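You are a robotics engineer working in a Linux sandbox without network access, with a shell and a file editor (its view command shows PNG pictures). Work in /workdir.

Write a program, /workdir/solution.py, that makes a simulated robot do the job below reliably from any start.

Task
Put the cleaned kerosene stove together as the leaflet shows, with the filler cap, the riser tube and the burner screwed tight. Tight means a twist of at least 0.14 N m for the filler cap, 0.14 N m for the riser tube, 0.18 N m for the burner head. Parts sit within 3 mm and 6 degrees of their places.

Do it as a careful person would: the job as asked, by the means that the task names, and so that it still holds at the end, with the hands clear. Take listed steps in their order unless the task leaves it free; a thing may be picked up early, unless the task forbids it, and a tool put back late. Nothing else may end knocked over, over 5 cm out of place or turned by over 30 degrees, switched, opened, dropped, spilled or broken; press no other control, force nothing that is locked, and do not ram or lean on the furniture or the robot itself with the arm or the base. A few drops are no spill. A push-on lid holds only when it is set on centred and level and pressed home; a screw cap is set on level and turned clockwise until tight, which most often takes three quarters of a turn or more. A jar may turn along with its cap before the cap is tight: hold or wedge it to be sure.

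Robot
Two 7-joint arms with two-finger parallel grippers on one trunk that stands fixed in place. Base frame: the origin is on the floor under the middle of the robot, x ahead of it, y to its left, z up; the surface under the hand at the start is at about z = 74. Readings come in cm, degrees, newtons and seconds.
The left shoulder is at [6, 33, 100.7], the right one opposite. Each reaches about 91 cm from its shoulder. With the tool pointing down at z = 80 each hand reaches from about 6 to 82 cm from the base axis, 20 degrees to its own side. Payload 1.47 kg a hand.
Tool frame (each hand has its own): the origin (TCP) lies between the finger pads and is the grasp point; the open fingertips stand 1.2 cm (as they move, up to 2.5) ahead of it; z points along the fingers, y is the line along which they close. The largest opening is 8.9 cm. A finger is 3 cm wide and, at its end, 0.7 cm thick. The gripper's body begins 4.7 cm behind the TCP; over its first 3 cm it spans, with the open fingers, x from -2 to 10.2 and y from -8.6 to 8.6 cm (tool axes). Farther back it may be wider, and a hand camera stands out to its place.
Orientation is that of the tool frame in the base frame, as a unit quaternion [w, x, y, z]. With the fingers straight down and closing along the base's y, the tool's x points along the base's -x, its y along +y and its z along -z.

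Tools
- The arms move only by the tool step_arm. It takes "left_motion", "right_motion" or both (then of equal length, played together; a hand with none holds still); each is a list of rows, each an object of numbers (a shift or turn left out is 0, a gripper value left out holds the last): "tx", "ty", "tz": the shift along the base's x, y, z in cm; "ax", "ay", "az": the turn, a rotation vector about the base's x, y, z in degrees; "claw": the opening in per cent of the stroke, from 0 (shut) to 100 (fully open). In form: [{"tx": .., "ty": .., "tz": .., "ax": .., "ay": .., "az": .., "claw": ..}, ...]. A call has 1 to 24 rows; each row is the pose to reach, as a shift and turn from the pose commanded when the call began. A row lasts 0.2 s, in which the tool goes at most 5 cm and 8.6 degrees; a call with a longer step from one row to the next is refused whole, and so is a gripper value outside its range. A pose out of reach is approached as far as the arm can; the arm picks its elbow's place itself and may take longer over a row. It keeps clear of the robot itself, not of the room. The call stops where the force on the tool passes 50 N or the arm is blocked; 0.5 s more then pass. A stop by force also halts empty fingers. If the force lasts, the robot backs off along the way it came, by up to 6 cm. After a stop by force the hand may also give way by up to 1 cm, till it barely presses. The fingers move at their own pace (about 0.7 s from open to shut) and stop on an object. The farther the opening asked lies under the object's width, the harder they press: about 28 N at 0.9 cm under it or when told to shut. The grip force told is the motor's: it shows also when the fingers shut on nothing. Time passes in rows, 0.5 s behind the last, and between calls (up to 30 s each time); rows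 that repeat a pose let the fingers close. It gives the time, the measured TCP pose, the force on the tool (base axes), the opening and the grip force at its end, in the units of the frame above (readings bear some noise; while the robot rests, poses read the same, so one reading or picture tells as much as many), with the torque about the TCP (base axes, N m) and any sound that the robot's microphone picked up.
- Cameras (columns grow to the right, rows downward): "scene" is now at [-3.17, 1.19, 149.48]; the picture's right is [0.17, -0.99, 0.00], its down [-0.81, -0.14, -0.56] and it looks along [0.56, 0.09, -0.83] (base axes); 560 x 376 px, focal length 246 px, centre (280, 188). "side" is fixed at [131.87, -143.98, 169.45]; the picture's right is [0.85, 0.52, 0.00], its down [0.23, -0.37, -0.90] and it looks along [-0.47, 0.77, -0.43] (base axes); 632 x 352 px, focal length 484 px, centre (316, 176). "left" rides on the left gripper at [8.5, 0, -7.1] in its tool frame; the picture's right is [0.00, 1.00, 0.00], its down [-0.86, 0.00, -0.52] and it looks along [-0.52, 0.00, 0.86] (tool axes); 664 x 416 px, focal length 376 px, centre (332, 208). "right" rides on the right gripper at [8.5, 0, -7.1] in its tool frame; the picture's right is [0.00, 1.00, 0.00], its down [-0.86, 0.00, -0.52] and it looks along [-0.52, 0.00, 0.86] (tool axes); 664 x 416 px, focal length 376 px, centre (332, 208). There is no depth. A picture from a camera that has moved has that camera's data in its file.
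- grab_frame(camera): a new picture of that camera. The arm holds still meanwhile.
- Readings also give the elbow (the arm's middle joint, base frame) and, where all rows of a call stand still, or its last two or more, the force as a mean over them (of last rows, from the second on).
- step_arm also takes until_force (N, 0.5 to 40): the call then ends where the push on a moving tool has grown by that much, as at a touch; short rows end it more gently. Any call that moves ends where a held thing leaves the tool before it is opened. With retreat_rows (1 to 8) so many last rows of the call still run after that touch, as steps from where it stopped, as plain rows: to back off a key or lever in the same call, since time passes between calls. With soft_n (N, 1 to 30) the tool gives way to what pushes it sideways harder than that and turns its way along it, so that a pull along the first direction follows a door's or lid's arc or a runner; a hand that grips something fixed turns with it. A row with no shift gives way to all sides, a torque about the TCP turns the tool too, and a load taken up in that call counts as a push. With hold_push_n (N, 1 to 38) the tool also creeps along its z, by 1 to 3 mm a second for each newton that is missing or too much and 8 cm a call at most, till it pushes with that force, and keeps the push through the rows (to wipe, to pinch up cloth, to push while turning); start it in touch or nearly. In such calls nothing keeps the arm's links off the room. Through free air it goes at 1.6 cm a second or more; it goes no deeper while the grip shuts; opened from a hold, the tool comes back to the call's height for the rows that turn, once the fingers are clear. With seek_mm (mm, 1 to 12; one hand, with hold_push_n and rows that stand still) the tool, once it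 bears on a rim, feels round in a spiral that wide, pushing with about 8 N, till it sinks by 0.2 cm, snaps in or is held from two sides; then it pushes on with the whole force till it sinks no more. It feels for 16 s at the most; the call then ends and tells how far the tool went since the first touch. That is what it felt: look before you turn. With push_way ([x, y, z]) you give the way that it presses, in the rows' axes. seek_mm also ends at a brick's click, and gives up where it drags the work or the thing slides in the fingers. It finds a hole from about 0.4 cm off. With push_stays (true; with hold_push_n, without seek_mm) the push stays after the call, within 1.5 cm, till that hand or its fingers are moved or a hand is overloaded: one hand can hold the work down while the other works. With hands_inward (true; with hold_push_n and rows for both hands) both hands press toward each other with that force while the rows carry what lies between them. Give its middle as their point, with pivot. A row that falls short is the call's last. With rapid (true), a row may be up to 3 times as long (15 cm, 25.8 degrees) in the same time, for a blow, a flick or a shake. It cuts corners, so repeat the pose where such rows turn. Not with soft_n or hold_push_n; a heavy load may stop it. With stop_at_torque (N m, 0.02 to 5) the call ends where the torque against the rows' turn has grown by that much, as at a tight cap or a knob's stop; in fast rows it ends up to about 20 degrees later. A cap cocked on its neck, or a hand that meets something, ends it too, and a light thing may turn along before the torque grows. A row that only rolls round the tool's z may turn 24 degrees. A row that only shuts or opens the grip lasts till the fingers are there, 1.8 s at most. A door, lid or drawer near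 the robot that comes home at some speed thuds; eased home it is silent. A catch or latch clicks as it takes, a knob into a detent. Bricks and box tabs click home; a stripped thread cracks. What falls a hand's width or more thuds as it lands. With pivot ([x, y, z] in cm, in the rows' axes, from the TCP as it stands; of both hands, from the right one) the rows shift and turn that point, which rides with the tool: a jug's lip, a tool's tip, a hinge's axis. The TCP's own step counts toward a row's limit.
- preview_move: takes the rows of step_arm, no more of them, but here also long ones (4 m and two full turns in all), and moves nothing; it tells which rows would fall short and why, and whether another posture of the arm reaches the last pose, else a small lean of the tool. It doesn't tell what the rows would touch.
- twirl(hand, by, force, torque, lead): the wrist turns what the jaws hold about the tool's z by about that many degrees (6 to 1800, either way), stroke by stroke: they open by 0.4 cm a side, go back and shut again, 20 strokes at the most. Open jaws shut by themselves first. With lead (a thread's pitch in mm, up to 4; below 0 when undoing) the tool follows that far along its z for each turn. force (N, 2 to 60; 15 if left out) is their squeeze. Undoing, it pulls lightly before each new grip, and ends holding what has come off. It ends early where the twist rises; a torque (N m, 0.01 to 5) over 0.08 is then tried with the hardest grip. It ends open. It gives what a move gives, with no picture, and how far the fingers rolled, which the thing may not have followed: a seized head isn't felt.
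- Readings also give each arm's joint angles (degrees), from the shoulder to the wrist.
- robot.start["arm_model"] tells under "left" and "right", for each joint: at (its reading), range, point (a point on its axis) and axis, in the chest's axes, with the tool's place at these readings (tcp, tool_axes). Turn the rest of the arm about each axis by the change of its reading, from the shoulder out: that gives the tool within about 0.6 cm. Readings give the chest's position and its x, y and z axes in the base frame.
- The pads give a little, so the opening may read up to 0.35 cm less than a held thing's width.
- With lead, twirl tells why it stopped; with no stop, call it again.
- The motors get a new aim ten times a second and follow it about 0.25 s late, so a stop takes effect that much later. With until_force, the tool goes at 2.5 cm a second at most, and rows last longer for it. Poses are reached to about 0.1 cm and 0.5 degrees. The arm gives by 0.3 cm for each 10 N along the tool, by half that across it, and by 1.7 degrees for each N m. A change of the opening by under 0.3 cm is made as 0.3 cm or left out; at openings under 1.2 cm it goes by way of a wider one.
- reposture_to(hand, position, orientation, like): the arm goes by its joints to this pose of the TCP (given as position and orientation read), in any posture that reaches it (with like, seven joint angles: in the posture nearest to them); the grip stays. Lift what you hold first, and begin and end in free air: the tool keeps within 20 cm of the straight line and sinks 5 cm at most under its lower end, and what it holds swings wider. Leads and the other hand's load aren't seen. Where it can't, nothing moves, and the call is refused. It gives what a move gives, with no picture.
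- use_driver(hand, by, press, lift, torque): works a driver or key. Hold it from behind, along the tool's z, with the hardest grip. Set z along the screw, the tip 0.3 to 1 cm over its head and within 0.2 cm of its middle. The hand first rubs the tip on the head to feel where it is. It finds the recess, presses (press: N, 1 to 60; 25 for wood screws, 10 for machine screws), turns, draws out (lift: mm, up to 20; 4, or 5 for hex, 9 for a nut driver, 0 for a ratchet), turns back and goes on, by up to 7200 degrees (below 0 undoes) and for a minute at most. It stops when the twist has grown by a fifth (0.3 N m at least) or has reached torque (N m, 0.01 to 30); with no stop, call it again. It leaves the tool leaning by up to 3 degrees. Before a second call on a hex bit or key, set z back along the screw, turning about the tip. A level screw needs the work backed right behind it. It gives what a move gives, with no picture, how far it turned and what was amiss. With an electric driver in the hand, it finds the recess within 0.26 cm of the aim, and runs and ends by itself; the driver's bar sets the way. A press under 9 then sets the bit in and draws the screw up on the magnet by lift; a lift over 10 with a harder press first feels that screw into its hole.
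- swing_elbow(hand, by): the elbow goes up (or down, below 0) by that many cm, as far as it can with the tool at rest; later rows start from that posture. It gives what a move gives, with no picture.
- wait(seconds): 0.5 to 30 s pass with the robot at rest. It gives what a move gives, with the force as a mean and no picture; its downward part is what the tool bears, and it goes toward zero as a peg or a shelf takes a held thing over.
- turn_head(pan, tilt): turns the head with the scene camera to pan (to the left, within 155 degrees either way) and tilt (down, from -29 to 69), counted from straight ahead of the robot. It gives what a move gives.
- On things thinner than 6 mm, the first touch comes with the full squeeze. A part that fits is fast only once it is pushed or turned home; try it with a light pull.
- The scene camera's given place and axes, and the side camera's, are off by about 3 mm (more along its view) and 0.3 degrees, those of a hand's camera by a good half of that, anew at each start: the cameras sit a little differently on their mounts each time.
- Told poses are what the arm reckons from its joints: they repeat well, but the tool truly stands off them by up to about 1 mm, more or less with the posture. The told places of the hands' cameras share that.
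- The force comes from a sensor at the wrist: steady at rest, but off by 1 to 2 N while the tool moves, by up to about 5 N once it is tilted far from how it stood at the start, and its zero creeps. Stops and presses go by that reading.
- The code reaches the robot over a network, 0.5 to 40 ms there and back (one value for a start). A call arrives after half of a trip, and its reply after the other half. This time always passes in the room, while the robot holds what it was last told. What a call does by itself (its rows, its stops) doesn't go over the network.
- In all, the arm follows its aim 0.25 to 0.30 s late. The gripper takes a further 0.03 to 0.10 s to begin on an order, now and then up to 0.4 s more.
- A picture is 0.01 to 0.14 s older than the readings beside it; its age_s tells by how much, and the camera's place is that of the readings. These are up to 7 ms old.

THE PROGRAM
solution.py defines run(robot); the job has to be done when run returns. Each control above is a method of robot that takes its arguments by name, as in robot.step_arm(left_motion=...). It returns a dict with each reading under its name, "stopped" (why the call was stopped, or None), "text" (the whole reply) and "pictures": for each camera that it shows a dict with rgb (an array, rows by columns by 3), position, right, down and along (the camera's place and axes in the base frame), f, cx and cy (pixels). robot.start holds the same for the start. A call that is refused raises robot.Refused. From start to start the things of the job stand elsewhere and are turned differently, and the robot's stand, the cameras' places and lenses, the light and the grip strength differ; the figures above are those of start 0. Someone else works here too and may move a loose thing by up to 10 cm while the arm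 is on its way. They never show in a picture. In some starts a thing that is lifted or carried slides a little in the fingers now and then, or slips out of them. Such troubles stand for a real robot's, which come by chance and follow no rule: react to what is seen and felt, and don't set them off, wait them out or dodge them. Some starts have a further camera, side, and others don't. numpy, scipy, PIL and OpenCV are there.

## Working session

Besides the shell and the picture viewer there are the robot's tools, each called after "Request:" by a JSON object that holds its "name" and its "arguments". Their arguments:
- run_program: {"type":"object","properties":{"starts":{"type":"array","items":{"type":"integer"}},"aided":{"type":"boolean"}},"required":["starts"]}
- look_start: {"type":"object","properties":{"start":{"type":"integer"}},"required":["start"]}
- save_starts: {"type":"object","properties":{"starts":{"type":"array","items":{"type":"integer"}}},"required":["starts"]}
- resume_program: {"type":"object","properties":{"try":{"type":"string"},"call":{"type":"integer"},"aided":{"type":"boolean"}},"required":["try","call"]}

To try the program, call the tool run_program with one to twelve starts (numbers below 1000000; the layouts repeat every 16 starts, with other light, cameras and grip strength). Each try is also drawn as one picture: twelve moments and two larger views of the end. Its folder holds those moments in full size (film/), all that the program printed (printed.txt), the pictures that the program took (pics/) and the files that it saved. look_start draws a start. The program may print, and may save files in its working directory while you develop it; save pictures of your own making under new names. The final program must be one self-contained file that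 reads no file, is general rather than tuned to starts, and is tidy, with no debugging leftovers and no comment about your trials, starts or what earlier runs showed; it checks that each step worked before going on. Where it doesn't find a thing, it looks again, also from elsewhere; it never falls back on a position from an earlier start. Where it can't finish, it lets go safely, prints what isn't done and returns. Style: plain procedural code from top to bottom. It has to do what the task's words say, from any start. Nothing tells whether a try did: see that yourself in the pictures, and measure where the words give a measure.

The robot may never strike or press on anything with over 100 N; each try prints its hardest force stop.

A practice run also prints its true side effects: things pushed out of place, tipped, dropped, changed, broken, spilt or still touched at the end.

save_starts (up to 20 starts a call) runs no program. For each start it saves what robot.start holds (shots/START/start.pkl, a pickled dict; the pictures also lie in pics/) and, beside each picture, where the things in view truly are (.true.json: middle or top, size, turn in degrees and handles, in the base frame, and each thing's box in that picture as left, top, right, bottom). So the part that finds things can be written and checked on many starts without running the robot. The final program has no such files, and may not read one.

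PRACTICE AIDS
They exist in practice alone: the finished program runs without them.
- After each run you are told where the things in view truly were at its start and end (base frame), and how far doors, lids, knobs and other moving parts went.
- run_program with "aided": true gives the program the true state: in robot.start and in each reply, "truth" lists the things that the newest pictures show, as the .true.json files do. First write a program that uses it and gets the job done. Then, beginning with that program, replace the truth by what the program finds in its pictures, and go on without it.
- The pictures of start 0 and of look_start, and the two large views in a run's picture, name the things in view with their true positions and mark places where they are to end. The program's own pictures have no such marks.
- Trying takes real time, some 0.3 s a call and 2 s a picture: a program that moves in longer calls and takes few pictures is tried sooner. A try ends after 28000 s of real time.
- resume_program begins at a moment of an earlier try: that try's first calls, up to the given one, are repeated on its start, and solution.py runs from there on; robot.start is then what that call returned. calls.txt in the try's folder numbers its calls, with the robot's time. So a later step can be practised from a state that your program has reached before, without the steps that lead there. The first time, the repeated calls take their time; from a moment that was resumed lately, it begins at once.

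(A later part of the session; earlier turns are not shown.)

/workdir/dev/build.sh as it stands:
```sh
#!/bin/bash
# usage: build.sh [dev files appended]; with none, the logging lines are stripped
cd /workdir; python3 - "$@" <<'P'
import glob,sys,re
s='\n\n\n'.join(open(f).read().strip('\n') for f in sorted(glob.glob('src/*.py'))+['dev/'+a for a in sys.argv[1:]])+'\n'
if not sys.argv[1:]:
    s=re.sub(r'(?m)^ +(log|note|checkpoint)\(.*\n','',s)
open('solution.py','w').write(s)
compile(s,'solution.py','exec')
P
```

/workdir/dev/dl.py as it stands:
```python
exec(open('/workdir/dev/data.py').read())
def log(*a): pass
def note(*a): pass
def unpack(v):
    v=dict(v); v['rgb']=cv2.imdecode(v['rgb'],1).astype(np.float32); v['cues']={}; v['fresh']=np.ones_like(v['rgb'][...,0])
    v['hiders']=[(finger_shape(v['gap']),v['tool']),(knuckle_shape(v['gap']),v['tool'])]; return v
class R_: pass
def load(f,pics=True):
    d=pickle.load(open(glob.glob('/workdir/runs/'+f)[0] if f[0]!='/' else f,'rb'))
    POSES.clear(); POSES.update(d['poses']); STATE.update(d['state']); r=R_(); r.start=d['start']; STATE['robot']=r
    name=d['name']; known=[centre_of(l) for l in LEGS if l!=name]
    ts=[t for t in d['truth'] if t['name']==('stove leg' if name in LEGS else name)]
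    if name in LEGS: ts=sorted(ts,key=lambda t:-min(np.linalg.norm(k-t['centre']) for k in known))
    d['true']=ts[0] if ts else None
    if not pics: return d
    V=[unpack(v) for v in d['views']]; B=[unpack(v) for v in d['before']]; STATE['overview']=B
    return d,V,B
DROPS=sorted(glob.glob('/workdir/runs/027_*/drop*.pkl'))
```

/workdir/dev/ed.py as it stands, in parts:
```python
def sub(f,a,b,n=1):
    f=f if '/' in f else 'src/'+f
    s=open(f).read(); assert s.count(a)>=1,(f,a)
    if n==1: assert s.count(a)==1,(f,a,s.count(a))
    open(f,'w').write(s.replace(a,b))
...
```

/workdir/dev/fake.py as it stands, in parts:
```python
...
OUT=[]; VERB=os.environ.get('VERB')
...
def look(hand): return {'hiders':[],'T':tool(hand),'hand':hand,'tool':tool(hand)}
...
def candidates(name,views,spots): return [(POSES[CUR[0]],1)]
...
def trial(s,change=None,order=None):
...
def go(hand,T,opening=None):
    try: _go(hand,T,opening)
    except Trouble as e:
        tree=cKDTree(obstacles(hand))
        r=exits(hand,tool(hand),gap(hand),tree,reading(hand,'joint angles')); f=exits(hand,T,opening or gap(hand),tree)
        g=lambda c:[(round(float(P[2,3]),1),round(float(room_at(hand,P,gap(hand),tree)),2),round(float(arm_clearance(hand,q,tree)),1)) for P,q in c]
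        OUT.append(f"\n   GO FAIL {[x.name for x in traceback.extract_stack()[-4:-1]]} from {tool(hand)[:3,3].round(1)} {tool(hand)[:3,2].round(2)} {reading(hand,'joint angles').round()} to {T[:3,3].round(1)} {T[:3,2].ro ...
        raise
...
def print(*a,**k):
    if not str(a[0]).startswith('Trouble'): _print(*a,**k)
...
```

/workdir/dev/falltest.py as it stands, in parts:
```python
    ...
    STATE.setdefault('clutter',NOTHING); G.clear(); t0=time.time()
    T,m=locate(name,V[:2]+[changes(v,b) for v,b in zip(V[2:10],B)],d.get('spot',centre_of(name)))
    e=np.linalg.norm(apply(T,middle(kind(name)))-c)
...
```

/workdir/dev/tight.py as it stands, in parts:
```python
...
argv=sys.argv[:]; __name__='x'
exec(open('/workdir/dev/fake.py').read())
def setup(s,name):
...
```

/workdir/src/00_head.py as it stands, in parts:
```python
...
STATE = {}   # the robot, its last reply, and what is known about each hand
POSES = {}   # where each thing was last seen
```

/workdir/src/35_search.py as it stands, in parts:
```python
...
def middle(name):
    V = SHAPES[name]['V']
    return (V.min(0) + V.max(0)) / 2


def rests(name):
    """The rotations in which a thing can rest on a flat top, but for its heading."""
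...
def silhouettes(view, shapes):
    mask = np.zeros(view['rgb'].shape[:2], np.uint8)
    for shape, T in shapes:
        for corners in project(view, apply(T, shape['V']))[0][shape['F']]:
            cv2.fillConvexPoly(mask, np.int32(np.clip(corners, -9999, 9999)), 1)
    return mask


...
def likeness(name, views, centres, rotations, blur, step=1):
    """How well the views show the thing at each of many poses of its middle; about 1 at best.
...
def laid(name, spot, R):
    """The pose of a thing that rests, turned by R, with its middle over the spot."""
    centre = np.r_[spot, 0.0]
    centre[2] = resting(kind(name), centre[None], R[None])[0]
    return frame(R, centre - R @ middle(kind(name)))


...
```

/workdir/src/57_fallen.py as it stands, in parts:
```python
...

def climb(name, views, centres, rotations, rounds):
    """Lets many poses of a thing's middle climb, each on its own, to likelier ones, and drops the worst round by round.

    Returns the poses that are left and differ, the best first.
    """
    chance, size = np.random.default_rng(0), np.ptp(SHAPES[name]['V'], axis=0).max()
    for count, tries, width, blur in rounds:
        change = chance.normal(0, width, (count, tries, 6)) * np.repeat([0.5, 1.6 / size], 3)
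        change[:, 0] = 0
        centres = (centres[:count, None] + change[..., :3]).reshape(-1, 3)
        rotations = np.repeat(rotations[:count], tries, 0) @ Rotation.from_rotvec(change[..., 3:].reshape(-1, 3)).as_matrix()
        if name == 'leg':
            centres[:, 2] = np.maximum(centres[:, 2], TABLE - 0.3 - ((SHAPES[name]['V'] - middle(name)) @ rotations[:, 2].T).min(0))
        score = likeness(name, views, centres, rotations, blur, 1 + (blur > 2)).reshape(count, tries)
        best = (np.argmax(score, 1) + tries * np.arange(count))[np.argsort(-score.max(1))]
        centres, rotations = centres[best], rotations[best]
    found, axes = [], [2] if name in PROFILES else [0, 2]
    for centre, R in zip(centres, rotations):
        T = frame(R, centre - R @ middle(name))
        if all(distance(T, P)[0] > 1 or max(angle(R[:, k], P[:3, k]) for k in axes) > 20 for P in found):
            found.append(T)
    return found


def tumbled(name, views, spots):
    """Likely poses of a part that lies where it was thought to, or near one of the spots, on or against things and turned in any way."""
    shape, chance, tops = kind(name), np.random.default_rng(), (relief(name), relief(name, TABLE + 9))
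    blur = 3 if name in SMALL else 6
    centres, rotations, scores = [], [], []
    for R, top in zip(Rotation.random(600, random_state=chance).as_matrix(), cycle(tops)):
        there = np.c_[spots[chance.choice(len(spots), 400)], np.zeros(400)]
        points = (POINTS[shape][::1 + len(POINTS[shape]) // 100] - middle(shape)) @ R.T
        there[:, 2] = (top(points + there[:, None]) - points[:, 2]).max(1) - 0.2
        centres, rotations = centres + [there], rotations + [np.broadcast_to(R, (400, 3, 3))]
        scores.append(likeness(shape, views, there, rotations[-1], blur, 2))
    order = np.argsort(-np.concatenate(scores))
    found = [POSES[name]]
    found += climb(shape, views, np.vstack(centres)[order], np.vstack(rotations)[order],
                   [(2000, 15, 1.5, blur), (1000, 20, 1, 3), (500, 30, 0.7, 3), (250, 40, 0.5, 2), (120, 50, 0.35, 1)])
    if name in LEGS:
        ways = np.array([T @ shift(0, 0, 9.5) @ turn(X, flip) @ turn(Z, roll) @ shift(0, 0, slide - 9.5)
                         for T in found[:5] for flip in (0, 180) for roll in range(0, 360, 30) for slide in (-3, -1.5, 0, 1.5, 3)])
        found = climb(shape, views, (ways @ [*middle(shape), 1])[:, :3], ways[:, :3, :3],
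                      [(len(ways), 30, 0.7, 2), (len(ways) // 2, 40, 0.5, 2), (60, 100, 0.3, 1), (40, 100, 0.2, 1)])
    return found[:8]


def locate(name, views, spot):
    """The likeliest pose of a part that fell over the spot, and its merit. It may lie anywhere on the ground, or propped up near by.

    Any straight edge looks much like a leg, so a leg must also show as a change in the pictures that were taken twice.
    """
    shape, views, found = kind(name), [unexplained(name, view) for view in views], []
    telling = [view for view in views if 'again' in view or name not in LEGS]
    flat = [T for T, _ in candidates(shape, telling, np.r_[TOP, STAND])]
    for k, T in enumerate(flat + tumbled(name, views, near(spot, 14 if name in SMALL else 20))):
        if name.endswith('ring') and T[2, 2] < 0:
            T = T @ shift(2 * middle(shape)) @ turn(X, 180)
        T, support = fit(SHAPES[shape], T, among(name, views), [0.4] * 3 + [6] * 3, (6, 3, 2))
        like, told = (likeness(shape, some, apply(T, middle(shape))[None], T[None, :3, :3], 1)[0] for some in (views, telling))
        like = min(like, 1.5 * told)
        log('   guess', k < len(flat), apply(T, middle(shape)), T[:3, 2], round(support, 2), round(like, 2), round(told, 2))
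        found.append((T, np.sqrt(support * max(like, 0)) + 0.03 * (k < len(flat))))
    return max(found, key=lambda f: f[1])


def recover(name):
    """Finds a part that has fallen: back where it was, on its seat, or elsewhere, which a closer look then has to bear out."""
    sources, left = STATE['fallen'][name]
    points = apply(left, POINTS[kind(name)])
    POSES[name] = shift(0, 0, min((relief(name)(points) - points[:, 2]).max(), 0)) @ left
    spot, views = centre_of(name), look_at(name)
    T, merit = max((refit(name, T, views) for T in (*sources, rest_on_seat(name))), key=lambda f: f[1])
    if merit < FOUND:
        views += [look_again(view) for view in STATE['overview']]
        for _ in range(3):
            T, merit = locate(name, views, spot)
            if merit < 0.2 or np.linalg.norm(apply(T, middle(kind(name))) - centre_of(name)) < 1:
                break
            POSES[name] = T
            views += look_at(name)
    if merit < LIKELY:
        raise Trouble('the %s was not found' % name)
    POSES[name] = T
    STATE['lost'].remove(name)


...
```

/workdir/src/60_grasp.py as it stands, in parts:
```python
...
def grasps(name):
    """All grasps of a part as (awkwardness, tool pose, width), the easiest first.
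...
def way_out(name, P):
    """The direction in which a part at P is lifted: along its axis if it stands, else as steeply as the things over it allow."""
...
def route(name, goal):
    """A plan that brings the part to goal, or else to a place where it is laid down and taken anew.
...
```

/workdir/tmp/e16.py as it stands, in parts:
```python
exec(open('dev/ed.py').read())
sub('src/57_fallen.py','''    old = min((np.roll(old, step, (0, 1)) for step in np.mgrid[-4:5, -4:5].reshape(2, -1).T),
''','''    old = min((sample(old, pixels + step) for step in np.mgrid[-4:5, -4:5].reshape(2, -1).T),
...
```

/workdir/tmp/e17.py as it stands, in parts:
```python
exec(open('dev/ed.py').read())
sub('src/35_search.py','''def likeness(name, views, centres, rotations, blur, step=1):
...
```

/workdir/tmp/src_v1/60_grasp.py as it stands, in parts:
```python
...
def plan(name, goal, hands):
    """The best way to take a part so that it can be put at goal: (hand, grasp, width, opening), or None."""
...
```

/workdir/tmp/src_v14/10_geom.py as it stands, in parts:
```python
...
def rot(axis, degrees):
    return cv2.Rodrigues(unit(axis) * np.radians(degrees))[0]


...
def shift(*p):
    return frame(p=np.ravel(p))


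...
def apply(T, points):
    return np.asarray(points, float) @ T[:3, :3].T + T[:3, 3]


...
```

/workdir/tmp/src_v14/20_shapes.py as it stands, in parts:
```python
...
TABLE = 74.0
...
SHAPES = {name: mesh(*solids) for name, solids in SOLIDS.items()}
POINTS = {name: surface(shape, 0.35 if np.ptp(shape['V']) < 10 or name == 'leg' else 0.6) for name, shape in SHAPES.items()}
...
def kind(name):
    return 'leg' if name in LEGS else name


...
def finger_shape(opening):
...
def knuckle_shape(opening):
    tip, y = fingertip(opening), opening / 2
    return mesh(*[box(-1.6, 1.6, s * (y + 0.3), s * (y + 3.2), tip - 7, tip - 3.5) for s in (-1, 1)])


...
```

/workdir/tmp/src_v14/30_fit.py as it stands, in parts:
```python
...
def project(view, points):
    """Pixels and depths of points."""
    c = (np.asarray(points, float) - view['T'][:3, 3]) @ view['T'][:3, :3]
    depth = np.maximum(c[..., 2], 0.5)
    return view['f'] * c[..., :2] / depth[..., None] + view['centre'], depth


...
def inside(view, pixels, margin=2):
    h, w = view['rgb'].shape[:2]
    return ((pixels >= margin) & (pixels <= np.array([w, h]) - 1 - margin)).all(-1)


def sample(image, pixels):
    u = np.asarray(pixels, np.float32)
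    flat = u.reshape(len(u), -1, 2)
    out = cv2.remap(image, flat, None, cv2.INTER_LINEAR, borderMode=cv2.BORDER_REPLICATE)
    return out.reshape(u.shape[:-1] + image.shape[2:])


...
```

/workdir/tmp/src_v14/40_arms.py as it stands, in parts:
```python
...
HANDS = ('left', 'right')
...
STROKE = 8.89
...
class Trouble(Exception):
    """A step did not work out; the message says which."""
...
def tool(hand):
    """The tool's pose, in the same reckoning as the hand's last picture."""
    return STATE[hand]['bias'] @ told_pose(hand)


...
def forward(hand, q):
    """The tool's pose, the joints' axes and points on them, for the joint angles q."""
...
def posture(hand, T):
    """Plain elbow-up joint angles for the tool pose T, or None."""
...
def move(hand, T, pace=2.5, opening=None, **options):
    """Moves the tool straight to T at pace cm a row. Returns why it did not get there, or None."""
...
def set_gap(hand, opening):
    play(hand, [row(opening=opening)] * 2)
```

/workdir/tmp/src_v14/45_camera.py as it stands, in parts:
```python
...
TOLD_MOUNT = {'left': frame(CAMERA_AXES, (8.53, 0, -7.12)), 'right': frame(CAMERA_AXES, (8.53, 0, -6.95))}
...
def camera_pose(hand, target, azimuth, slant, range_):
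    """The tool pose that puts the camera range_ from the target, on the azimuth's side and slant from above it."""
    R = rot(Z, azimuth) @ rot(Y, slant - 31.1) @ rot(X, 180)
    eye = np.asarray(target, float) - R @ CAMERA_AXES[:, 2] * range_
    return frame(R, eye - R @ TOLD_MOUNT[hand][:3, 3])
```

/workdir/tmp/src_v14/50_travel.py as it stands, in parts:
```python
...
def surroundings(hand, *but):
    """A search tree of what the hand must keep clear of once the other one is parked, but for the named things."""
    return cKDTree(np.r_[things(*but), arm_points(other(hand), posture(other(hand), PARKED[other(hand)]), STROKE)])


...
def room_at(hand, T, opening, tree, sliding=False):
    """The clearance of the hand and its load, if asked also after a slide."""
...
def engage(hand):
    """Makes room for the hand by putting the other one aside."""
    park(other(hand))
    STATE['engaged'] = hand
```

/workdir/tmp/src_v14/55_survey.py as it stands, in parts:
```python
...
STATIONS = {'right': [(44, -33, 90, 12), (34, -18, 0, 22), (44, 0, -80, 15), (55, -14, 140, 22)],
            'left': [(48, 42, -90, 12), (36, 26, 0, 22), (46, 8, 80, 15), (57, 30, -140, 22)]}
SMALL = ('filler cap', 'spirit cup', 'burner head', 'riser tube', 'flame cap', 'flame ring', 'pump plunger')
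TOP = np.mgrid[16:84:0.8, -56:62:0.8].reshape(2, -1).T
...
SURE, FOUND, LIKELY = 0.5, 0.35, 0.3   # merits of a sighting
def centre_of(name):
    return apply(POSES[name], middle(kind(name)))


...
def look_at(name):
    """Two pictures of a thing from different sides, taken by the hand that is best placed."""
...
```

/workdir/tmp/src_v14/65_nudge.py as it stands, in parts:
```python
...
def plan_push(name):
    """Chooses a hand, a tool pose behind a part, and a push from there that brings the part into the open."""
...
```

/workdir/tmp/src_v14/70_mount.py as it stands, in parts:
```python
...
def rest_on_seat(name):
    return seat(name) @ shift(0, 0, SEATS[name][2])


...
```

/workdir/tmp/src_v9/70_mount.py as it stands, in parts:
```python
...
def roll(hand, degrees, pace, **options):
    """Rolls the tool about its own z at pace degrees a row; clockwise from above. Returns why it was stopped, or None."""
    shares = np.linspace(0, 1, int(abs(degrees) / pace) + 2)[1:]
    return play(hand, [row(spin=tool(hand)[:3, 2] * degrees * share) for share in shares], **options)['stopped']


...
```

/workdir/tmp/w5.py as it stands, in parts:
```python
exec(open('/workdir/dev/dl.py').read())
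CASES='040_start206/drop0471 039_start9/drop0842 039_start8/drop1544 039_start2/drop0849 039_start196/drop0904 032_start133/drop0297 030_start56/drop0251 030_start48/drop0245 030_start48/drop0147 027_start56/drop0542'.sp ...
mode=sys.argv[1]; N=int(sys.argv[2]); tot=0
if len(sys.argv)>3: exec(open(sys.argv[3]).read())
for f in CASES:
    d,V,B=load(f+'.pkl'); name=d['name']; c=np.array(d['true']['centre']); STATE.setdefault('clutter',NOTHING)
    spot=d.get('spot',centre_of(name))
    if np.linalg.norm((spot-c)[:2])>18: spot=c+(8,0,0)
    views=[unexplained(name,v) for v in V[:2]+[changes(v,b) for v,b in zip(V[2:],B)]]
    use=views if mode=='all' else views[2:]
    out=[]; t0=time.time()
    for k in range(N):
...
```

```bash
cd /workdir; export OMP_NUM_THREADS=1; cat > tmp/e18.py <<'P'
exec(open('dev/ed.py').read())
sub('src/57_fallen.py','''def climb(name, views, centres, rotations, rounds):
    """Lets many poses of a thing's middle climb, each on its own, to likelier ones, and drops the worst round by round.

    Returns the poses that are left and differ, the best first.
    """
    chance, size = np.random.default_rng(0), np.ptp(SHAPES[name]['V'], axis=0).max()
''','''def climb(name, views, top, centres, rotations, rounds):
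    """Lets many poses of a thing's middle climb, each on its own, to likelier ones, and drops the worst round by round.

    They stay between the table and just over the relief top. Returns the poses that are left and differ, the best first.
    """
    chance, size = np.random.default_rng(0), np.ptp(SHAPES[name]['V'], axis=0).max()
    corners = SHAPES[name]['V'][::1 + len(SHAPES[name]['V']) // 40] - middle(name)
''')
sub('src/57_fallen.py','''        if name == 'leg':
            centres[:, 2] = np.maximum(centres[:, 2], TABLE - 0.3 - ((SHAPES[name]['V'] - middle(name)) @ rotations[:, 2].T).min(0))
        score = likeness(name, views, centres, rotations, blur, 1 + (blur > 2)).reshape(count, tries)
        best = (np.argmax(score, 1) + tries * np.arange(count))[np.argsort(-score.max(1))]
        centres, rotations = centres[best], rotations[best]
''','''        points = corners @ rotations.transpose(0, 2, 1)
        lowest, highest = ((floor - points[..., 2]).max(1) for floor in (TABLE - 0.3, top(points + centres[:, None]) + 3))
        centres[:, 2] = np.clip(centres[:, 2], lowest, highest)
        score = likeness(name, views, centres, rotations, blur, 1 + (blur > 2))
        best = np.argmax(score.reshape(count, tries), 1) + tries * np.arange(count)
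        place = np.round(centres[best] / 6) @ [1, 100, 10000]
        outdone = ((place == place[:, None]) & (score[best] > score[best, None])).sum(1)   # so that no one place fills all ranks
        best = best[np.argsort(0.02 * np.log1p(outdone) - score[best])]
        centres, rotations = centres[best], rotations[best]
''')
sub('src/57_fallen.py','climb(shape, views, np.vstack','climb(shape, views, tops[0], np.vstack')
sub('src/57_fallen.py','climb(shape, views, (ways','climb(shape, views, tops[0], (ways')
P
python3 tmp/e18.py; python3 - <<'P'
exec(open('/workdir/dev/data.py').read())
print({n:len(SHAPES[n]['V']) for n in (*SMALL,'leg','pan ring')}); print(SHAPES['leg']['V'])
P
python3 tmp/w5.py all 3 > tmp/o1.txt & sed 's/^mode=/CASES=CASES[:1]; mode=/' tmp/w5.py > tmp/w6.py; python3 tmp/w6.py all 14 > tmp/o2.txt; wait; cat tmp/o1.txt tmp/o2.txt
```

```text
{'filler cap': 210, 'spirit cup': 180, 'burner head': 540, 'riser tube': 390, 'flame cap': 270, 'flame ring': 120, 'pump plunger': 510, 'leg': 30, 'pan ring': 528}
[[-0.3  -0.24  0.  ]
 [ 0.3  -0.24  0.  ]
 [ 0.49 -0.24  0.6 ]
 [ 0.49 -0.24 17.67]
 [-0.49 -0.24 17.67]
 [-0.49 -0.24  0.6 ]
 [-0.3   0.24  0.  ]
 [ 0.3   0.24  0.  ]
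 [ 0.49  0.24  0.6 ]
 [ 0.49  0.24 17.67]
 [-0.49  0.24 17.67]
 [-0.49  0.24  0.6 ]
 [ 0.49 -0.24 16.5 ]
 [ 3.99 -0.24 17.2 ]
 [ 3.99 -0.24 17.67]
 [ 0.49 -0.24 17.67]
 [ 0.49  0.24 16.5 ]
 [ 3.99  0.24 17.2 ]
 [ 3.99  0.24 17.67]
 [ 0.49  0.24 17.67]
 [-0.49 -0.24 17.67]
 [ 0.1  -0.24 17.67]
 [ 0.1  -0.24 18.2 ]
 [-0.32 -0.24 19.08]
 [-0.49 -0.24 19.08]
 [-0.49  0.24 17.67]
 [ 0.1   0.24 17.67]
 [ 0.1   0.24 18.2 ]
 [-0.32  0.24 19.08]
 [-0.49  0.24 19.08]]
all 040_start206/drop0471 26.5/2.3 0.2/0.2 0.7/0.5 11s
all 039_start9/drop0842 0.5/0.5 0.5/0.5 0.6/0.6 10s
all 039_start8/drop1544 0.4/0.4 0.3/0.3 0.3/0.2 8s
all 039_start2/drop0849 0.6/0.6 0.5/0.4 0.6/0.4 13s
all 039_start196/drop0904 0.2/0.2 0.2/0.2 0.3/0.3 11s
all 032_start133/drop0297 0.2/0.2 0.2/0.2 0.2/0.2 11s
all 030_start56/drop0251 0.7/0.2 0.7/0.3 1.0/0.3 10s
all 030_start48/drop0245 2.7/2.7 3.1/1.3 3.0/0.6 11s
all 030_start48/drop0147 0.4/0.4 0.3/0.3 0.4/0.4 11s
all 027_start56/drop0542 0.6/0.2 1.1/0.6 0.5/0.5 11s
all hits 28 of 30
all 040_start206/drop0471 0.2/0.2 13.0/2.4 0.4/0.4 0.4/0.2 0.2/0.2 0.4/0.3 0.8/0.3 0.8/0.4 0.2/0.2 0.2/0.2 0.3/0.3 13.1/2.2 0.1/0.1 0.2/0.2 10s
all hits 12 of 14
```

```bash
cd /workdir; export OMP_NUM_THREADS=1; cat > tmp/e19.py <<'P'
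exec(open('dev/ed.py').read())
sub('src/57_fallen.py','''    corners = SHAPES[name]['V'][::1 + len(SHAPES[name]['V']) // 40] - middle(name)
''','''    some = POINTS[name][::1 + len(POINTS[name]) // 60] - middle(name)
''')
sub('src/57_fallen.py','points = corners @ rot','points = some @ rot')
sub('src/57_fallen.py','''def locate(name, views, spot):
    """The likeliest pose of a part that fell over the spot, and its merit. It may lie anywhere on the ground, or propped up near by.
''','''def locate(name, views, spot, spots):
    """The likeliest pose of a part that fell over the spot, and its merit. It may lie at any of the spots, or propped up near by.
''')
sub('src/57_fallen.py','candidates(shape, telling, np.r_[TOP, STAND])','candidates(shape, telling, spots)')
sub('src/57_fallen.py','''def recover(name):
    """Finds a part that has fallen: back where it was, on its seat, or elsewhere, which a closer look then has to bear out."""
''','''def track_down(name, views, spot, spots):
    """Locates a part and has a closer look bear that out; the new pictures join the views. Returns its pose and the merit."""
    for _ in range(3):
        T, merit = locate(name, views, spot, spots)
        if merit < 0.2 or np.linalg.norm(apply(T, middle(kind(name))) - centre_of(name)) < 1:
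            break
        POSES[name] = T
        views += look_at(name)
    return T, merit


def outskirts(hand):
    """Pictures of the table's end on the hand's side, to which a round part may roll."""
    engage(hand)
    views, side = [], 1 if hand == 'left' else -1
    for x, y, azimuth, slant in FAR_STATIONS:
        go(hand, camera_pose(hand, (x, side * y, TABLE), side * azimuth, slant, 42), STROKE)
        views.append(look(hand))
    return views


def recover(name):
    """Finds a part that has fallen: back where it was, on its seat, elsewhere amid the things, or far out on the table."""
''')
sub('src/57_fallen.py','''        for _ in range(3):
            T, merit = locate(name, views, spot)
            if merit < 0.2 or np.linalg.norm(apply(T, middle(kind(name))) - centre_of(name)) < 1:
                break
            POSES[name] = T
            views += look_at(name)
''','''        T, merit = track_down(name, views, spot, np.r_[TOP, STAND])
    if merit < LIKELY:
        T, merit = track_down(name, views + outskirts('right') + outskirts('left'), spot, WIDE)
''')
sub('src/55_survey.py','''SMALL = (''','''FAR_STATIONS = [(38, 64, -90, 28), (66, 62, -125, 32), (78, 30, -170, 32)]
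SMALL = (''')
sub('src/55_survey.py','''STAND = ''','''WIDE = np.mgrid[16:92:0.8, -84:84:0.8].reshape(2, -1).T
STAND = ''')
sub('dev/falltest.py',"d.get('spot',centre_of(name)))","d.get('spot',centre_of(name)),np.r_[TOP,STAND])")
P
python3 tmp/e19.py; grep -n "locate\|recover" dev/drop.py dev/tumble.py dev/push.py dev/legtest.py dev/fake.py; cat dev/drop.py; cat dev/fake.py | head -90
```

```text
dev/drop.py:1:# ---- development only: lets parts fall on purpose, to try the recovery
dev/drop.py:13:_take, _jump, _in_hand, _lower, _locate, _look2 = take, jump, in_hand, lower, locate, look
dev/drop.py:37:_recover = recover
dev/drop.py:38:def recover(name):
dev/drop.py:40:    try: _recover(name)
dev/drop.py:49:def locate(name, views, spot):
dev/drop.py:54:    T, m = _locate(name, views, spot)
dev/drop.py:55:    log('  locate', len(views), apply(T, middle(kind(name))).round(1), round(float(m), 2))
dev/legtest.py:13:    T,m=locate(name,V2,spot)
# ---- development only: lets parts fall on purpose, to try the recovery
import random
DROP = {}
TRUE_NAME = lambda n: 'stove leg' if n in LEGS else n
def _fall(hand, phase):
    name = STATE[hand]['load']
    if not name or DROP.get(name) != phase: return
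    DROP[name] = None
    STATE['fallen'][name] = [POSES[name]], tool(hand) @ STATE[hand]['grip']; STATE['lost'].add(name); STATE[hand]['load'] = None
    log('DROP', name, phase, apply(STATE['fallen'][name][1], middle(kind(name))))
    play(hand, [row(opening=gap(hand) + 1.6)] * 7)
    raise Trouble('the %s slipped out of the fingers' % name)
_take, _jump, _in_hand, _lower, _locate, _look2 = take, jump, in_hand, lower, locate, look
def take(name, plan):
    _take(name, plan); _fall(plan['hand'], 'lift')
def jump(hand, T, q, *a):
    if not a and DROP.get(STATE[hand]['load']) == 'carry' and distance(tool(hand), T)[0] > 8:
        q0 = reading(hand, 'joint angles'); m = q0 + (q - q0) * random.uniform(0.3, 0.85)
        if _jump(hand, forward(hand, m)[0], m): _fall(hand, 'carry')
    return _jump(hand, T, q, *a)
def in_hand(hand, view):
    s = _in_hand(hand, view)
    if random.random() < 0.6: _fall(hand, 'hover')
    return s
def lower(hand, *a):
    _fall(hand, 'hover'); _fall(hand, 'carry')
    return _lower(hand, *a)
TRUTH = {}
class _Spy:
    def __init__(s, r): s.r = r
    def __getattr__(s, k): return getattr(s.r, k)
    def grab_frame(s, **a):
        r = s.r.grab_frame(**a)
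        for t in r.get('truth') or []:
            TRUTH[t['name'], tuple(np.round(np.array(t['centre']) / 1.5)) if t['name'] == 'stove leg' else 0] = t
        return r
_recover = recover
def recover(name):
    TRUTH.clear()
    try: _recover(name)
    finally:
        T = POSES[name]; c = centre_of(name); known = [centre_of(l) for l in LEGS if l != name]
        ts = [t for t in TRUTH.values() if t['name'] == TRUE_NAME(name) and (name not in LEGS or min(np.linalg.norm(k - t['centre']) for k in known) > 1)]
        log('LOCATED', name, name not in STATE['lost'], c, round(angle(T[:3, 2], Z)), 'true', [(t['centre'], t['tilt'], round(float(np.linalg.norm(c - t['centre'])), 1)) for t in ts])
def _pack(v):
    d = {a: b for a, b in v.items() if isinstance(a, str) and a not in ('hiders', 'fresh', 'cues')}
    d['rgb'] = cv2.imencode('.png', np.clip(v['rgb'] + .5, 0, 255).astype(np.uint8))[1]
    return d
def locate(name, views, spot):
    pickle.dump({'name': name, 'views': [_pack(v) for v in views], 'before': [_pack(v) for v in STATE['overview']] if len(views) > 2 else [], 'spot': spot,
                 'poses': dict(POSES), 'truth': list(TRUTH.values()), 'fallen': STATE['fallen'][name],
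                 'state': {k: v for k, v in STATE.items() if k not in ('robot', 'now', 'overview')},
                 'start': {k: STATE['robot'].start[k] for k in ('arm_model', 'chest position')}}, open('drop%04d.pkl' % DBG['calls'], 'wb'))
    T, m = _locate(name, views, spot)
    log('  locate', len(views), apply(T, middle(kind(name))).round(1), round(float(m), 2))
    return T, m
NEEDS = {'spirit cup': ['riser tube'], 'burner head': ['riser tube'], 'flame ring': ['burner head'], 'flame cap': ['burner head'], 'pan ring': list(LEGS)}
_persist, _run2 = persist, run
def persist(step, *a, tries=7):
    if step is not mount: return _persist(step, *a, tries=tries)
    if any(n not in STATE['mounted'] for n in NEEDS.get(a[0], [])): log('SKIPPED', a[0]); return None
    try: t = _persist(step, *a, tries=8)
    except Exception:
        import traceback; log(traceback.format_exc()); t = 'crash'
    if t: log('FAILED', a[0], t); _persist(free_hands, tries=2)
    return None
def run(robot):
    random.seed(str(robot.start['left_position']) + str(robot.start['pictures']['left']['rgb'].sum()))
    for name in ORDER:
        if random.random() < {'pan ring': 1, 'riser tube': 0.4, 'burner head': 0.5}.get(name, 0.6):
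            DROP[name] = random.choice(['lift', 'carry', 'hover', 'hover'])
    log('DROPS', DROP)
    _run2(_Spy(robot))
# kinematic stand-in for the robot: tests planning and travel, with perfect perception
exec(open('/workdir/dev/data.py').read())
import traceback, os
OUT=[]; VERB=os.environ.get('VERB')
def log(*a):
    if a[0] in ('TROUBLE',): OUT.append('\n   !! '+str(a[1]))
    if a[0]=='plan' and (a[2]<0.2 or a[-1] or VERB): OUT.append(f"[{CUR[0][:7]} {a[1][0]} m{a[2]} w{a[3]} t{a[6]} L{a[8]}{' VIA'*a[9]}]")
    if a[0]=='turning': OUT.append(f"<{a[2][0]}{a[4]}>")
def note(*a): pass
def checkpoint(*a): pass
CUR=['']
class Fake:
    class Refused(Exception): pass
    def __init__(s,st):
        s.start=st; s.q={h:np.array(st[h+'_joint angles'],float) for h in HANDS}; s.g={h:8.89 for h in HANDS}; s.w={h:0 for h in HANDS}; s.t=0; s.n=0; s.low={}
    def reply(s,stopped=None):
        r={'stopped':stopped,'text':'','time_s':s.t}; s.n+=1
        for h in HANDS:
            T=forward(h,s.q[h])[0]
            r.update({h+'_position':T[:3,3],h+'_orientation':np.roll(Rotation.from_matrix(T[:3,:3]).as_quat(),1),h+'_finger_gap':s.g[h],h+'_joint angles':s.q[h].copy(),h+'_force':np.zeros(3),h+'_wrist_torque':np.zeros(3)})
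        return r
    def step_arm(s,left_motion=None,right_motion=None,**o):
        h='left' if left_motion else 'right'; rows=left_motion or right_motion; T0=forward(h,s.q[h])[0]; s.t+=.5+.2*len(rows)
        assert len(rows)<=24
        for r in rows:
            T=frame(Rotation.from_rotvec([r['ax'],r['ay'],r['az']],degrees=True).as_matrix()@T0[:3,:3],T0[:3,3]+[r['tx'],r['ty'],r['tz']])
            q=inverse(h,T,s.q[h],0,0)
            if q is None: OUT.append(f'\n   ~~ row falls short {CUR[0]} {h} {T[:3,3].round()} {s.q[h].round()} '+' '.join(f.name for f in traceback.extract_stack()[-6:-3])); break
            s.q[h]=q
            if 'claw' in r: s.g[h]=max(r['claw']*STROKE/100,min(s.w[h],s.g[h]))
        if 'until_force' not in o and 'stop_at_torque' not in o and 'tank' in POSES:
            ot=arm_points(other(h),s.q[other(h)],s.g[other(h)])
            c=min(clearance(shift(0,0,50)@forward(h,s.q[h])[0],s.g[h],ot+50*Z)+1,arm_clearance(h,s.q[h],cKDTree(ot))+1)
            if c<1.1: OUT.append(f'\n   ~~ arms close {c:.1f} {CUR[0]} {h} {forward(h,s.q[h])[0][:3,3].round()} {forward(other(h),s.q[other(h)])[0][:3,3].round()} hand {clearance(forward(h,s.q[h])[0],s.g[h],ot):.1f} '+' '.join(f.name for f in traceback.extract_stack()[-8:-4]))
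        return s.reply()
    def preview_move(s,**a): return {'text':''}
    def reposture_to(s,hand,position,orientation,like):
        P=np.array([forward(hand,s.q[hand]+(np.array(like)-s.q[hand])*t)[0][:3,3] for t in np.linspace(0,1,25)])
        if cKDTree(np.linspace(P[0],P[-1],50)).query(P)[0].max()>20 or min(P[0,2],P[-1,2])-P[:,2].min()>5: OUT.append('\n  ~~ corridor')
        if like[3]>165: OUT.append(f'(q4 {like[3]:.0f} {CUR[0][:6]})')
        s.t+=1+np.abs(np.array(like)-s.q[hand]).max()/60; s.q[hand]=np.array(like); return s.reply()
def look(hand): return {'hiders':[],'T':tool(hand),'hand':hand,'tool':tool(hand)}
def in_hand(*a): return 1
def find_stove(*a): return True
def refit(name,T,views): return T,1
def polish(name,T,*a): return T,1
def candidates(name,views,spots): return [(POSES[CUR[0]],1)]
def among(name,views): return views
def survey():
    for h in HANDS: overview(h)
_take,_hold,_stroke,_letgo=take,hold_tank,stroke,let_go
def take(name,plan): STATE['robot'].w[plan['hand']]=plan['width']; _take(name,plan)
def hold_tank(hand,T,w): STATE['robot'].w[hand]=w; STATE['robot'].w[other(hand)]=GRIPS[CUR[0]][0][0]; _hold(hand,T,w)
def stroke(hand,span,pace,wanted):
    t,f=_stroke(hand,span,pace,wanted); return t,0.3*((np.linalg.inv(seat(CUR[0]))@POSES[CUR[0]])[2,3]<0.1)
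def lower(hand,goal,force,beyond):
    move(hand,carry_to(hand,goal),until_force=3); return 0
_lay=lay_down
def lay_down(hand,places):
    name=STATE[hand]['load']; _lay(hand,places)
    if name not in LEGS or POSES[name][2,2]<.9: POSES[name]=laid(name,centre_of(name)[:2],POSES[name][:3,:3])
_mount=mount
def mount(name): CUR[0]=name; _mount(name)
def trial(s,change=None,order=None):
    global ORDER
    P,c,st=pickle.load(open(f'/workdir/tmp/scene{s}.pkl','rb'))
    POSES.clear(); POSES.update(P); OUT.clear(); r=Fake(st); t0=time.time()
    STATE.update(robot=r,clutter=np.r_[c,NOTHING],surveys=0,mounted=[],taken=set(),fallen={},lost=set(),tried=Counter(),engaged='right',overview=[{'f':376,'centre':np.array([332,208]),'rgb':np.empty((416,664,0))}]); STATE['now']=r.reply()
    for h in HANDS: STATE[h]={'bias':np.eye(4),'mount':TOLD_MOUNT[h],'sent':told_pose(h),'missed':[],'load':None,'holds tank':False}
    for h in HANDS: move(h,shift(0,0,max(0,108-tool(h)[2,3]))@tool(h))
    if not order: survey()
    for name in ORDER:
        if order and name not in order:
            if ORDER.index(name)>ORDER.index(order[-1]): break
            POSES[name]=seat(name); STATE['mounted'].append(name); continue
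        if change: change(name)
        if persist(mount,name,tries=3): OUT.append('\n   FAILED '+name); r.q={h:posture(h,PARKED[h]) for h in HANDS}; STATE['now']=r.reply(); [STATE[h].update({'load':None,'holds tank':False}) for h in HANDS]; POSES[name]=seat(name); STATE['mounted']=list(ORDER[:ORDER.index(name)+1])
    persist(clear_hands)
    return f'{s}: sim {r.t:.0f}s {r.n} calls cpu {time.time()-t0:.0f}s '+' '.join(OUT)
_go=go
def go(hand,T,opening=None):
    try: _go(hand,T,opening)
    except Trouble as e:
        tree=cKDTree(obstacles(hand))
        r=exits(hand,tool(hand),gap(hand),tree,reading(hand,'joint angles')); f=exits(hand,T,opening or gap(hand),tree)
        g=lambda c:[(round(float(P[2,3]),1),round(float(room_at(hand,P,gap(hand),tree)),2),round(float(arm_clearance(hand,q,tree)),1)) for P,q in c]
        OUT.append(f"\n   GO FAIL {[x.name for x in traceback.extract_stack()[-4:-1]]} from {tool(hand)[:3,3].round(1)} {tool(hand)[:3,2].round(2)} {reading(hand,'joint angles').round()} to {T[:3,3].round(1)} {T[:3,2].round(2)} {posture(hand,T)}\n      rises {g(r)}\n      falls {g(f)}")
        raise
_print=print
def print(*a,**k):
```

```bash
cd /workdir; export OMP_NUM_THREADS=1; sed -i 's/def locate(name, views, spot):/def locate(name, views, spot, spots):/; s/_locate(name, views, spot)/_locate(name, views, spot, spots)/' dev/drop.py; tail -8 dev/fake.py
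cat > tmp/w7.py <<'P'
src=open('/workdir/dev/fake.py').read(); exec(src[:src.index('_print=print')])
for s in (0,5,7,14):
    trial(s,order=['pan ring']); OUT.clear(); V=[]
    for h in HANDS:
        t=STATE['robot'].t
        try: W=outskirts(h)
        except Trouble as e: print(s,h,e); continue
        V+=W
        if s==0:
            for v in W: 
                q=posture(h,v['tool']); print(h,v['tool'][:3,3].round(),v['tool'][:3,2].round(2),q.round(),'elbow',forward(h,q)[2][3].round())
    print(s,OUT)
# coverage
for h in HANDS: V+=[{'tool':camera_pose(h,(x,y,TABLE),a,sl,45),'hand':h,'gap':g} for (x,y,a,sl),g in zip(STATIONS[h],(STROKE,6.5,4,STROKE))]
G=np.mgrid[92:15:-4,84:-85:-4].transpose(1,2,0); G=np.dstack([G,np.full(G.shape[:2],TABLE+1)]); n=np.zeros(G.shape[:2],int)
for v in V:
    g=v.get('gap',STROKE); w={'T':v['tool']@TOLD_MOUNT[v['hand']],'f':376,'centre':np.array([332,208]),'rgb':np.empty((416,664,3))}
    m=silhouettes(w,[(finger_shape(g),v['tool']),(knuckle_shape(g),v['tool'])]); u=project(w,G)[0]
    n+=inside(w,u,12)&(sample(np.float32(m),u)<.5)
for r,x in zip(n,G[:,0,0]): print('%3d '%x+''.join(str(min(k,9)) for k in r))
P
python3 tmp/w7.py
```

```text
        g=lambda c:[(round(float(P[2,3]),1),round(float(room_at(hand,P,gap(hand),tree)),2),round(float(arm_clearance(hand,q,tree)),1)) for P,q in c]
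        OUT.append(f"\n   GO FAIL {[x.name for x in traceback.extract_stack()[-4:-1]]} from {tool(hand)[:3,3].round(1)} {tool(hand)[:3,2].round(2)} {reading(hand,'joint angles').round()} to {T[:3,3].round(1)} {T[:3,2].round(2)} {posture(hand,T)}\n      rises {g(r)}\n      falls {g(f)}")
        raise
_print=print
def print(*a,**k):
    if not str(a[0]).startswith('Trouble'): _print(*a,**k)
if __name__=='__main__':
    for s in eval(sys.argv[1]): print(trial(s),flush=True)
left [ 38.  52. 104.] [-0.   -0.05 -1.  ] [ -33.  -19.   -0.  124.    3.   76. -123.] elbow [  2.  31. 130.]
left [ 58.  51. 103.] [ 0.01  0.01 -1.  ] [ -19.   14.   -0.   90.   -1.   75. -144.] elbow [ 18.  37. 128.]
left [ 65.  28. 103.] [ 0.02  0.   -1.  ] [  -4.   22.   13.   79.   -5.   79. -162.] elbow [ 22.  33. 126.]
right [ 38. -52. 104.] [-0.    0.05 -1.  ] [ -33.  -19.   -0.  124.    3.   76. -123.] elbow [  2. -31. 130.]
right [ 58. -51. 103.] [ 0.01 -0.01 -1.  ] [ -19.   14.   -0.   90.   -1.   76. -144.] elbow [ 18. -37. 128.]
right [ 65. -28. 103.] [ 0.02 -0.   -1.  ] [  -4.   22.   13.   79.   -5.   79. -162.] elbow [ 22. -33. 126.]
0 []
5 []
7 []
14 []
 92 1122200112212211121333210211111122210022211
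 88 1112222112232211122333211221111222112222111
 84 1112223323444221123343211222112222222222111
 80 2111223334444443345555334333323333322221112
 76 2222122344444545445556345443344333322212222
 72 2222232334444335455556445433334433222322222
 68 1222234444443334455556544433333432333222221
 64 1122244555443334555554544433333434332222211
 60 1111233555433334444444433333333344442222111
 56 1222233466433334345555323322222124432222221
 52 2223233445333344335565434443333224332222222
 48 2233344554333355445555545543332234443222222
 44 2233345544333345454455555543333334443222222
 40 2222345444333345444445555543333334432222222
 36 1112235444333345344433355543333334322222111
 32 1111133444333344433343335443333333331111111
 28 1111122224323333332344334444333223331111111
 24 1111122233222333333343334344311212221111111
 20 1111222332112333333323234434211212221111111
 16 0001212222112234332322123433211123222111000
```

```bash
cd /workdir; export OMP_NUM_THREADS=1; cat > tmp/e20.py <<'P'
exec(open('dev/ed.py').read())
sub('src/57_fallen.py','''        go(hand, camera_pose(hand, (x, side * y, TABLE), side * azimuth, slant, 42), STROKE)
        views.append(look(hand))
''','''        T = camera_pose(hand, (x, side * y, TABLE), side * azimuth, slant, 42)
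        if room_at(hand, T, STROKE, surroundings(hand)) > 2.2:
            go(hand, T, STROKE)
            views.append(look(hand))
''')
P
python3 tmp/e20.py
rm -rf tmp/src_t; cp -r src tmp/src_t
(SRC=/workdir/tmp/src_t nohup python3 dev/falltest.py %0 > tmp/f0.txt 2>&1 &) ; (SRC=/workdir/tmp/src_t nohup python3 dev/falltest.py %1 > tmp/f1.txt 2>&1 &) ; sleep 570; cat tmp/f0.txt tmp/f1.txt | grep -c OK;  cat tmp/f0.txt tmp/f1.txt | grep -v " OK "
```

```text
53
60 cases
039_start8/drop1544.pkl first leg tilt 105 90 err 2.6 merit 0.24 near far 0.00 39s
60 cases
039_start9/drop0570.pkl burner head tilt 0 176 err 2.8 merit 0.35 near far 0.00 13s
```

```bash
cd /workdir; for i in $(seq 56); do pgrep -f falltest >/dev/null || break; sleep 10; done; pgrep -f falltest; cat tmp/f0.txt tmp/f1.txt | grep -c " OK ";  cat tmp/f0.txt tmp/f1.txt | grep -v " OK "
```

```text
116
60 cases
039_start8/drop1544.pkl first leg tilt 105 90 err 2.6 merit 0.24 near far 0.00 39s
030_start61/drop0177.pkl second leg tilt 90 90 err 26.5 merit 0.77 BAD far 0.74 56s
60 cases
039_start9/drop0570.pkl burner head tilt 0 176 err 2.8 merit 0.35 near far 0.00 13s
030_start61/drop0270.pkl third leg tilt 90 107 err 42.9 merit 0.57 BAD far 0.57 55s
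```

```bash
cd /workdir; export OMP_NUM_THREADS=1
cat > tmp/w8.py <<'P'
exec(open('/workdir/dev/dl.py').read())
def show(name):
    t0=time.time(); plan,place=route(name,rest_on_seat(name))
    print(name,centre_of(name),'out',way_out(name,POSES[name]),'%.0fs'%(time.time()-t0), plan and (plan['hand'],round(plan['merit'],2),grasps(name)[plan['number']][0],plan['width'],(plan['pose']@plan['grasp'])[:3,2:].T.round(1).tolist()), place is not None and place[:3,3])
    if plan is None:
        try: h,T,w=plan_push(name); print('   push',h,T[:3,3],w)
        except Trouble as e: print('  ',e)
if sys.argv[1]=='0':
    d=load('040_start206/drop0471.pkl',False); STATE['now']={}; POSES['second leg']=np.load('/workdir/tmp/T206.npy'); show('second leg')
    for f in '039_start9/drop0842 032_start133/drop0297'.split(): pass
else:
    s,p,_,st=pickle.load(open('/workdir/runs/040_start199/cp_done_filler_cap.pkl','rb')); STATE.update(s); POSES.update(p); r=R_(); r.start=st; STATE['robot']=r
    n='pump plunger'; rest=[R for R in rests(n) if abs(R[2,2])<.5][0]
    for yaw in (0,90,180,270):
        POSES[n]=laid(n,np.array([69.2,66.2]),rot(Z,yaw)@rest); show(n)
P
python3 tmp/w8.py 0 & python3 tmp/w8.py 1; wait
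```

```text
second leg [40.76 21.46 79.22] out [0.21 0.37 0.91] 9s ('left', np.float64(0.04), 55, 0.98, [[-0.2, 0.2, -1.0], [39.8, 23.9, 81.6]]) [52.65 13.54 75.04]
pump plunger [69.2  66.2  75.09] out [0. 0. 1.] 2s ('left', np.float64(0.11), 90, 2.38, [[0.1, -0.0, -1.0], [71.8, 66.2, 77.6]]) False
pump plunger [69.2  66.2  75.09] out [0. 0. 1.] 3s ('left', np.float64(0.16), 75, 2.38, [[0.2, -0.2, -1.0], [68.6, 69.4, 77.5]]) False
pump plunger [69.2  66.2  75.09] out [0. 0. 1.] 4s ('left', np.float64(0.32), 75, 2.38, [[0.2, 0.0, -1.0], [66.1, 66.2, 77.6]]) False
pump plunger [69.2  66.2  75.09] out [0. 0. 1.] 4s ('left', np.float64(0.32), 60, 2.38, [[0.0, 0.4, -0.9], [69.2, 62.5, 77.4]]) False
```

```bash
cd /workdir; cat > dev/far.py <<'P'
# ---- development only: lays a part far out on the table and forgets where
ORDER = ('filler cap', 'pump plunger')
FAR = {'pump plunger': (62, 71)}
_take_far = take
def take(name, plan):
    was = POSES[name]; _take_far(name, plan)
    if name in FAR:
        hand = plan['hand']; spot = np.array(FAR.pop(name), float)
        go(hand, shift(*(spot - tool(hand)[:2, 3]), 86 - tool(hand)[2, 3]) @ tool(hand))
        move(hand, shift(0, 0, -4) @ tool(hand), until_force=3)
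        STATE[hand]['load'] = None; set_gap(hand, 7); move(hand, shift(0, 0, 15) @ tool(hand))
        POSES[name] = was; STATE['fallen'][name] = [was], shift(0, 0, 15) @ was; STATE['lost'].add(name)
        raise Trouble('the %s was left far out' % name)
P
dev/build.sh dbg.py far.py
```

```text
(no output)
```

Request:
{"name": "run_program", "arguments": {"starts": [7,199]}}

```text
start 7: the program ran to its end; ended at 605 s after 282 calls; force stops 1, the hardest at 74 N; side effects: none; picture: runs/041_start7/film.png
truly, at the start (base frame, cm): stove tank middle [58.4, 12.7, 79.4], turned 13.0 degrees; spirit cup middle [43.5, -15.0, 75.4], turned -90.0 degrees; flame ring middle [52.0, -7.5, 75.7], turned -90.0 degrees; flame cap middle [50.9, -18.4, 75.9], turned -28.0 degrees; pump plunger middle [59.7, 42.4, 78.4], turned 118.0 degrees; stove leg middle [48.2, 35.6, 84.3], turned -91.0 degrees; stove leg middle [53.7, 35.5, 84.3], turned -91.0 degrees; stove leg middle [59.2, 35.5, 84.3], turned -91.0 degrees; pan ring middle [64.0, -15.0, 76.1], turned -90.0 degrees; filler cap middle [52.1, -25.7, 75.6], turned -5.0 degrees; riser tube middle [47.0, -26.2, 76.1], turned -24.0 degrees; burner head middle [43.5, -6.5, 77.2], turned -90.0 degrees; leg rack middle [56.7, 37.5, 75.9], turned -91.0 degrees; burner parts board middle [56.5, -15.0, 74.8], turned -90.0 degrees
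truly, at the end (base frame, cm): stove tank middle [58.3, 12.6, 79.4], turned 12.0 degrees; spirit cup middle [43.5, -15.0, 75.4], turned -90.0 degrees; flame ring middle [52.0, -7.5, 75.7], turned -90.0 degrees; flame cap middle [50.9, -18.4, 75.9], turned -28.0 degrees; pump plunger middle [60.3, 3.7, 83.7], turned 132.0 degrees; stove leg middle [33.7, 54.1, 84.3], turned -119.0 degrees; stove leg middle [38.5, 51.4, 84.3], turned -119.0 degrees; stove leg middle [43.3, 48.7, 84.3], turned -119.0 degrees; pan ring middle [64.0, -15.0, 76.1], turned -90.0 degrees; filler cap middle [62.8, 16.6, 82.2], turned 159.0 degrees; riser tube middle [47.1, -26.4, 76.2], turned -36.0 degrees; burner head middle [43.5, -6.5, 77.2], turned -90.0 degrees; leg rack middle [42.4, 51.4, 75.9], turned -119.0 degrees
Trouble: the filler cap slipped out of the fingers.
Trouble: the filler cap is the wrong way round.
Trouble: the filler cap cannot be brought to its place as it is held.
Trouble: the left hand did not get through.
The stove is put together.

start 199: the program ran to its end; ended at 737 s after 315 calls; force stops 0; side effects: none; picture: runs/041_start199/film.png
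truly, at the start (base frame, cm): stove tank middle [58.4, 12.7, 79.4], turned 13.0 degrees; spirit cup middle [43.5, -15.0, 75.4], turned -90.0 degrees; flame ring middle [52.0, -7.5, 75.7], turned -90.0 degrees; flame cap middle [50.9, -18.4, 75.9], turned -28.0 degrees; pump plunger middle [59.7, 42.4, 78.4], turned 118.0 degrees; stove leg middle [48.2, 35.6, 84.3], turned -91.0 degrees; stove leg middle [53.7, 35.5, 84.3], turned -91.0 degrees; stove leg middle [59.2, 35.5, 84.3], turned -91.0 degrees; pan ring middle [64.0, -15.0, 76.1], turned -90.0 degrees; filler cap middle [52.1, -25.7, 75.6], turned -5.0 degrees; riser tube middle [47.0, -26.2, 76.1], turned -24.0 degrees; burner head middle [43.5, -6.5, 77.2], turned -90.0 degrees; burner parts board middle [56.5, -15.0, 74.8], turned -90.0 degrees; leg rack middle [56.7, 37.5, 75.9], turned -91.0 degrees
truly, at the end (base frame, cm): stove tank middle [58.5, 12.8, 79.4], turned 13.0 degrees; spirit cup middle [43.5, -15.0, 75.4], turned -90.0 degrees; flame ring middle [52.0, -7.5, 75.7], turned -90.0 degrees; flame cap middle [50.9, -18.4, 75.9], turned -28.0 degrees; pump plunger middle [74.2, 30.8, 75.1], turned 137.0 degrees; stove leg middle [48.2, 35.6, 84.3], turned -91.0 degrees; stove leg middle [53.7, 35.5, 84.3], turned -91.0 degrees; stove leg middle [58.8, 35.6, 84.3], turned -91.0 degrees; pan ring middle [64.0, -15.0, 76.1], turned -90.0 degrees; filler cap middle [62.9, 16.8, 82.2], turned 6.0 degrees; riser tube middle [47.2, -26.4, 76.2], turned -36.0 degrees; burner head middle [43.5, -6.5, 77.2], turned -90.0 degrees
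Trouble: the pump plunger was left far out.
Trouble: the pump plunger slipped out of the fingers.
Trouble: the pump plunger slipped out of the fingers.
Trouble: neither hand can look at the pump plunger.
Trouble: neither hand can look at the pump plunger.
Trouble: neither hand can look at the pump plunger.
Trouble: neither hand can look at the pump plunger.
Not done: pump plunger.
```

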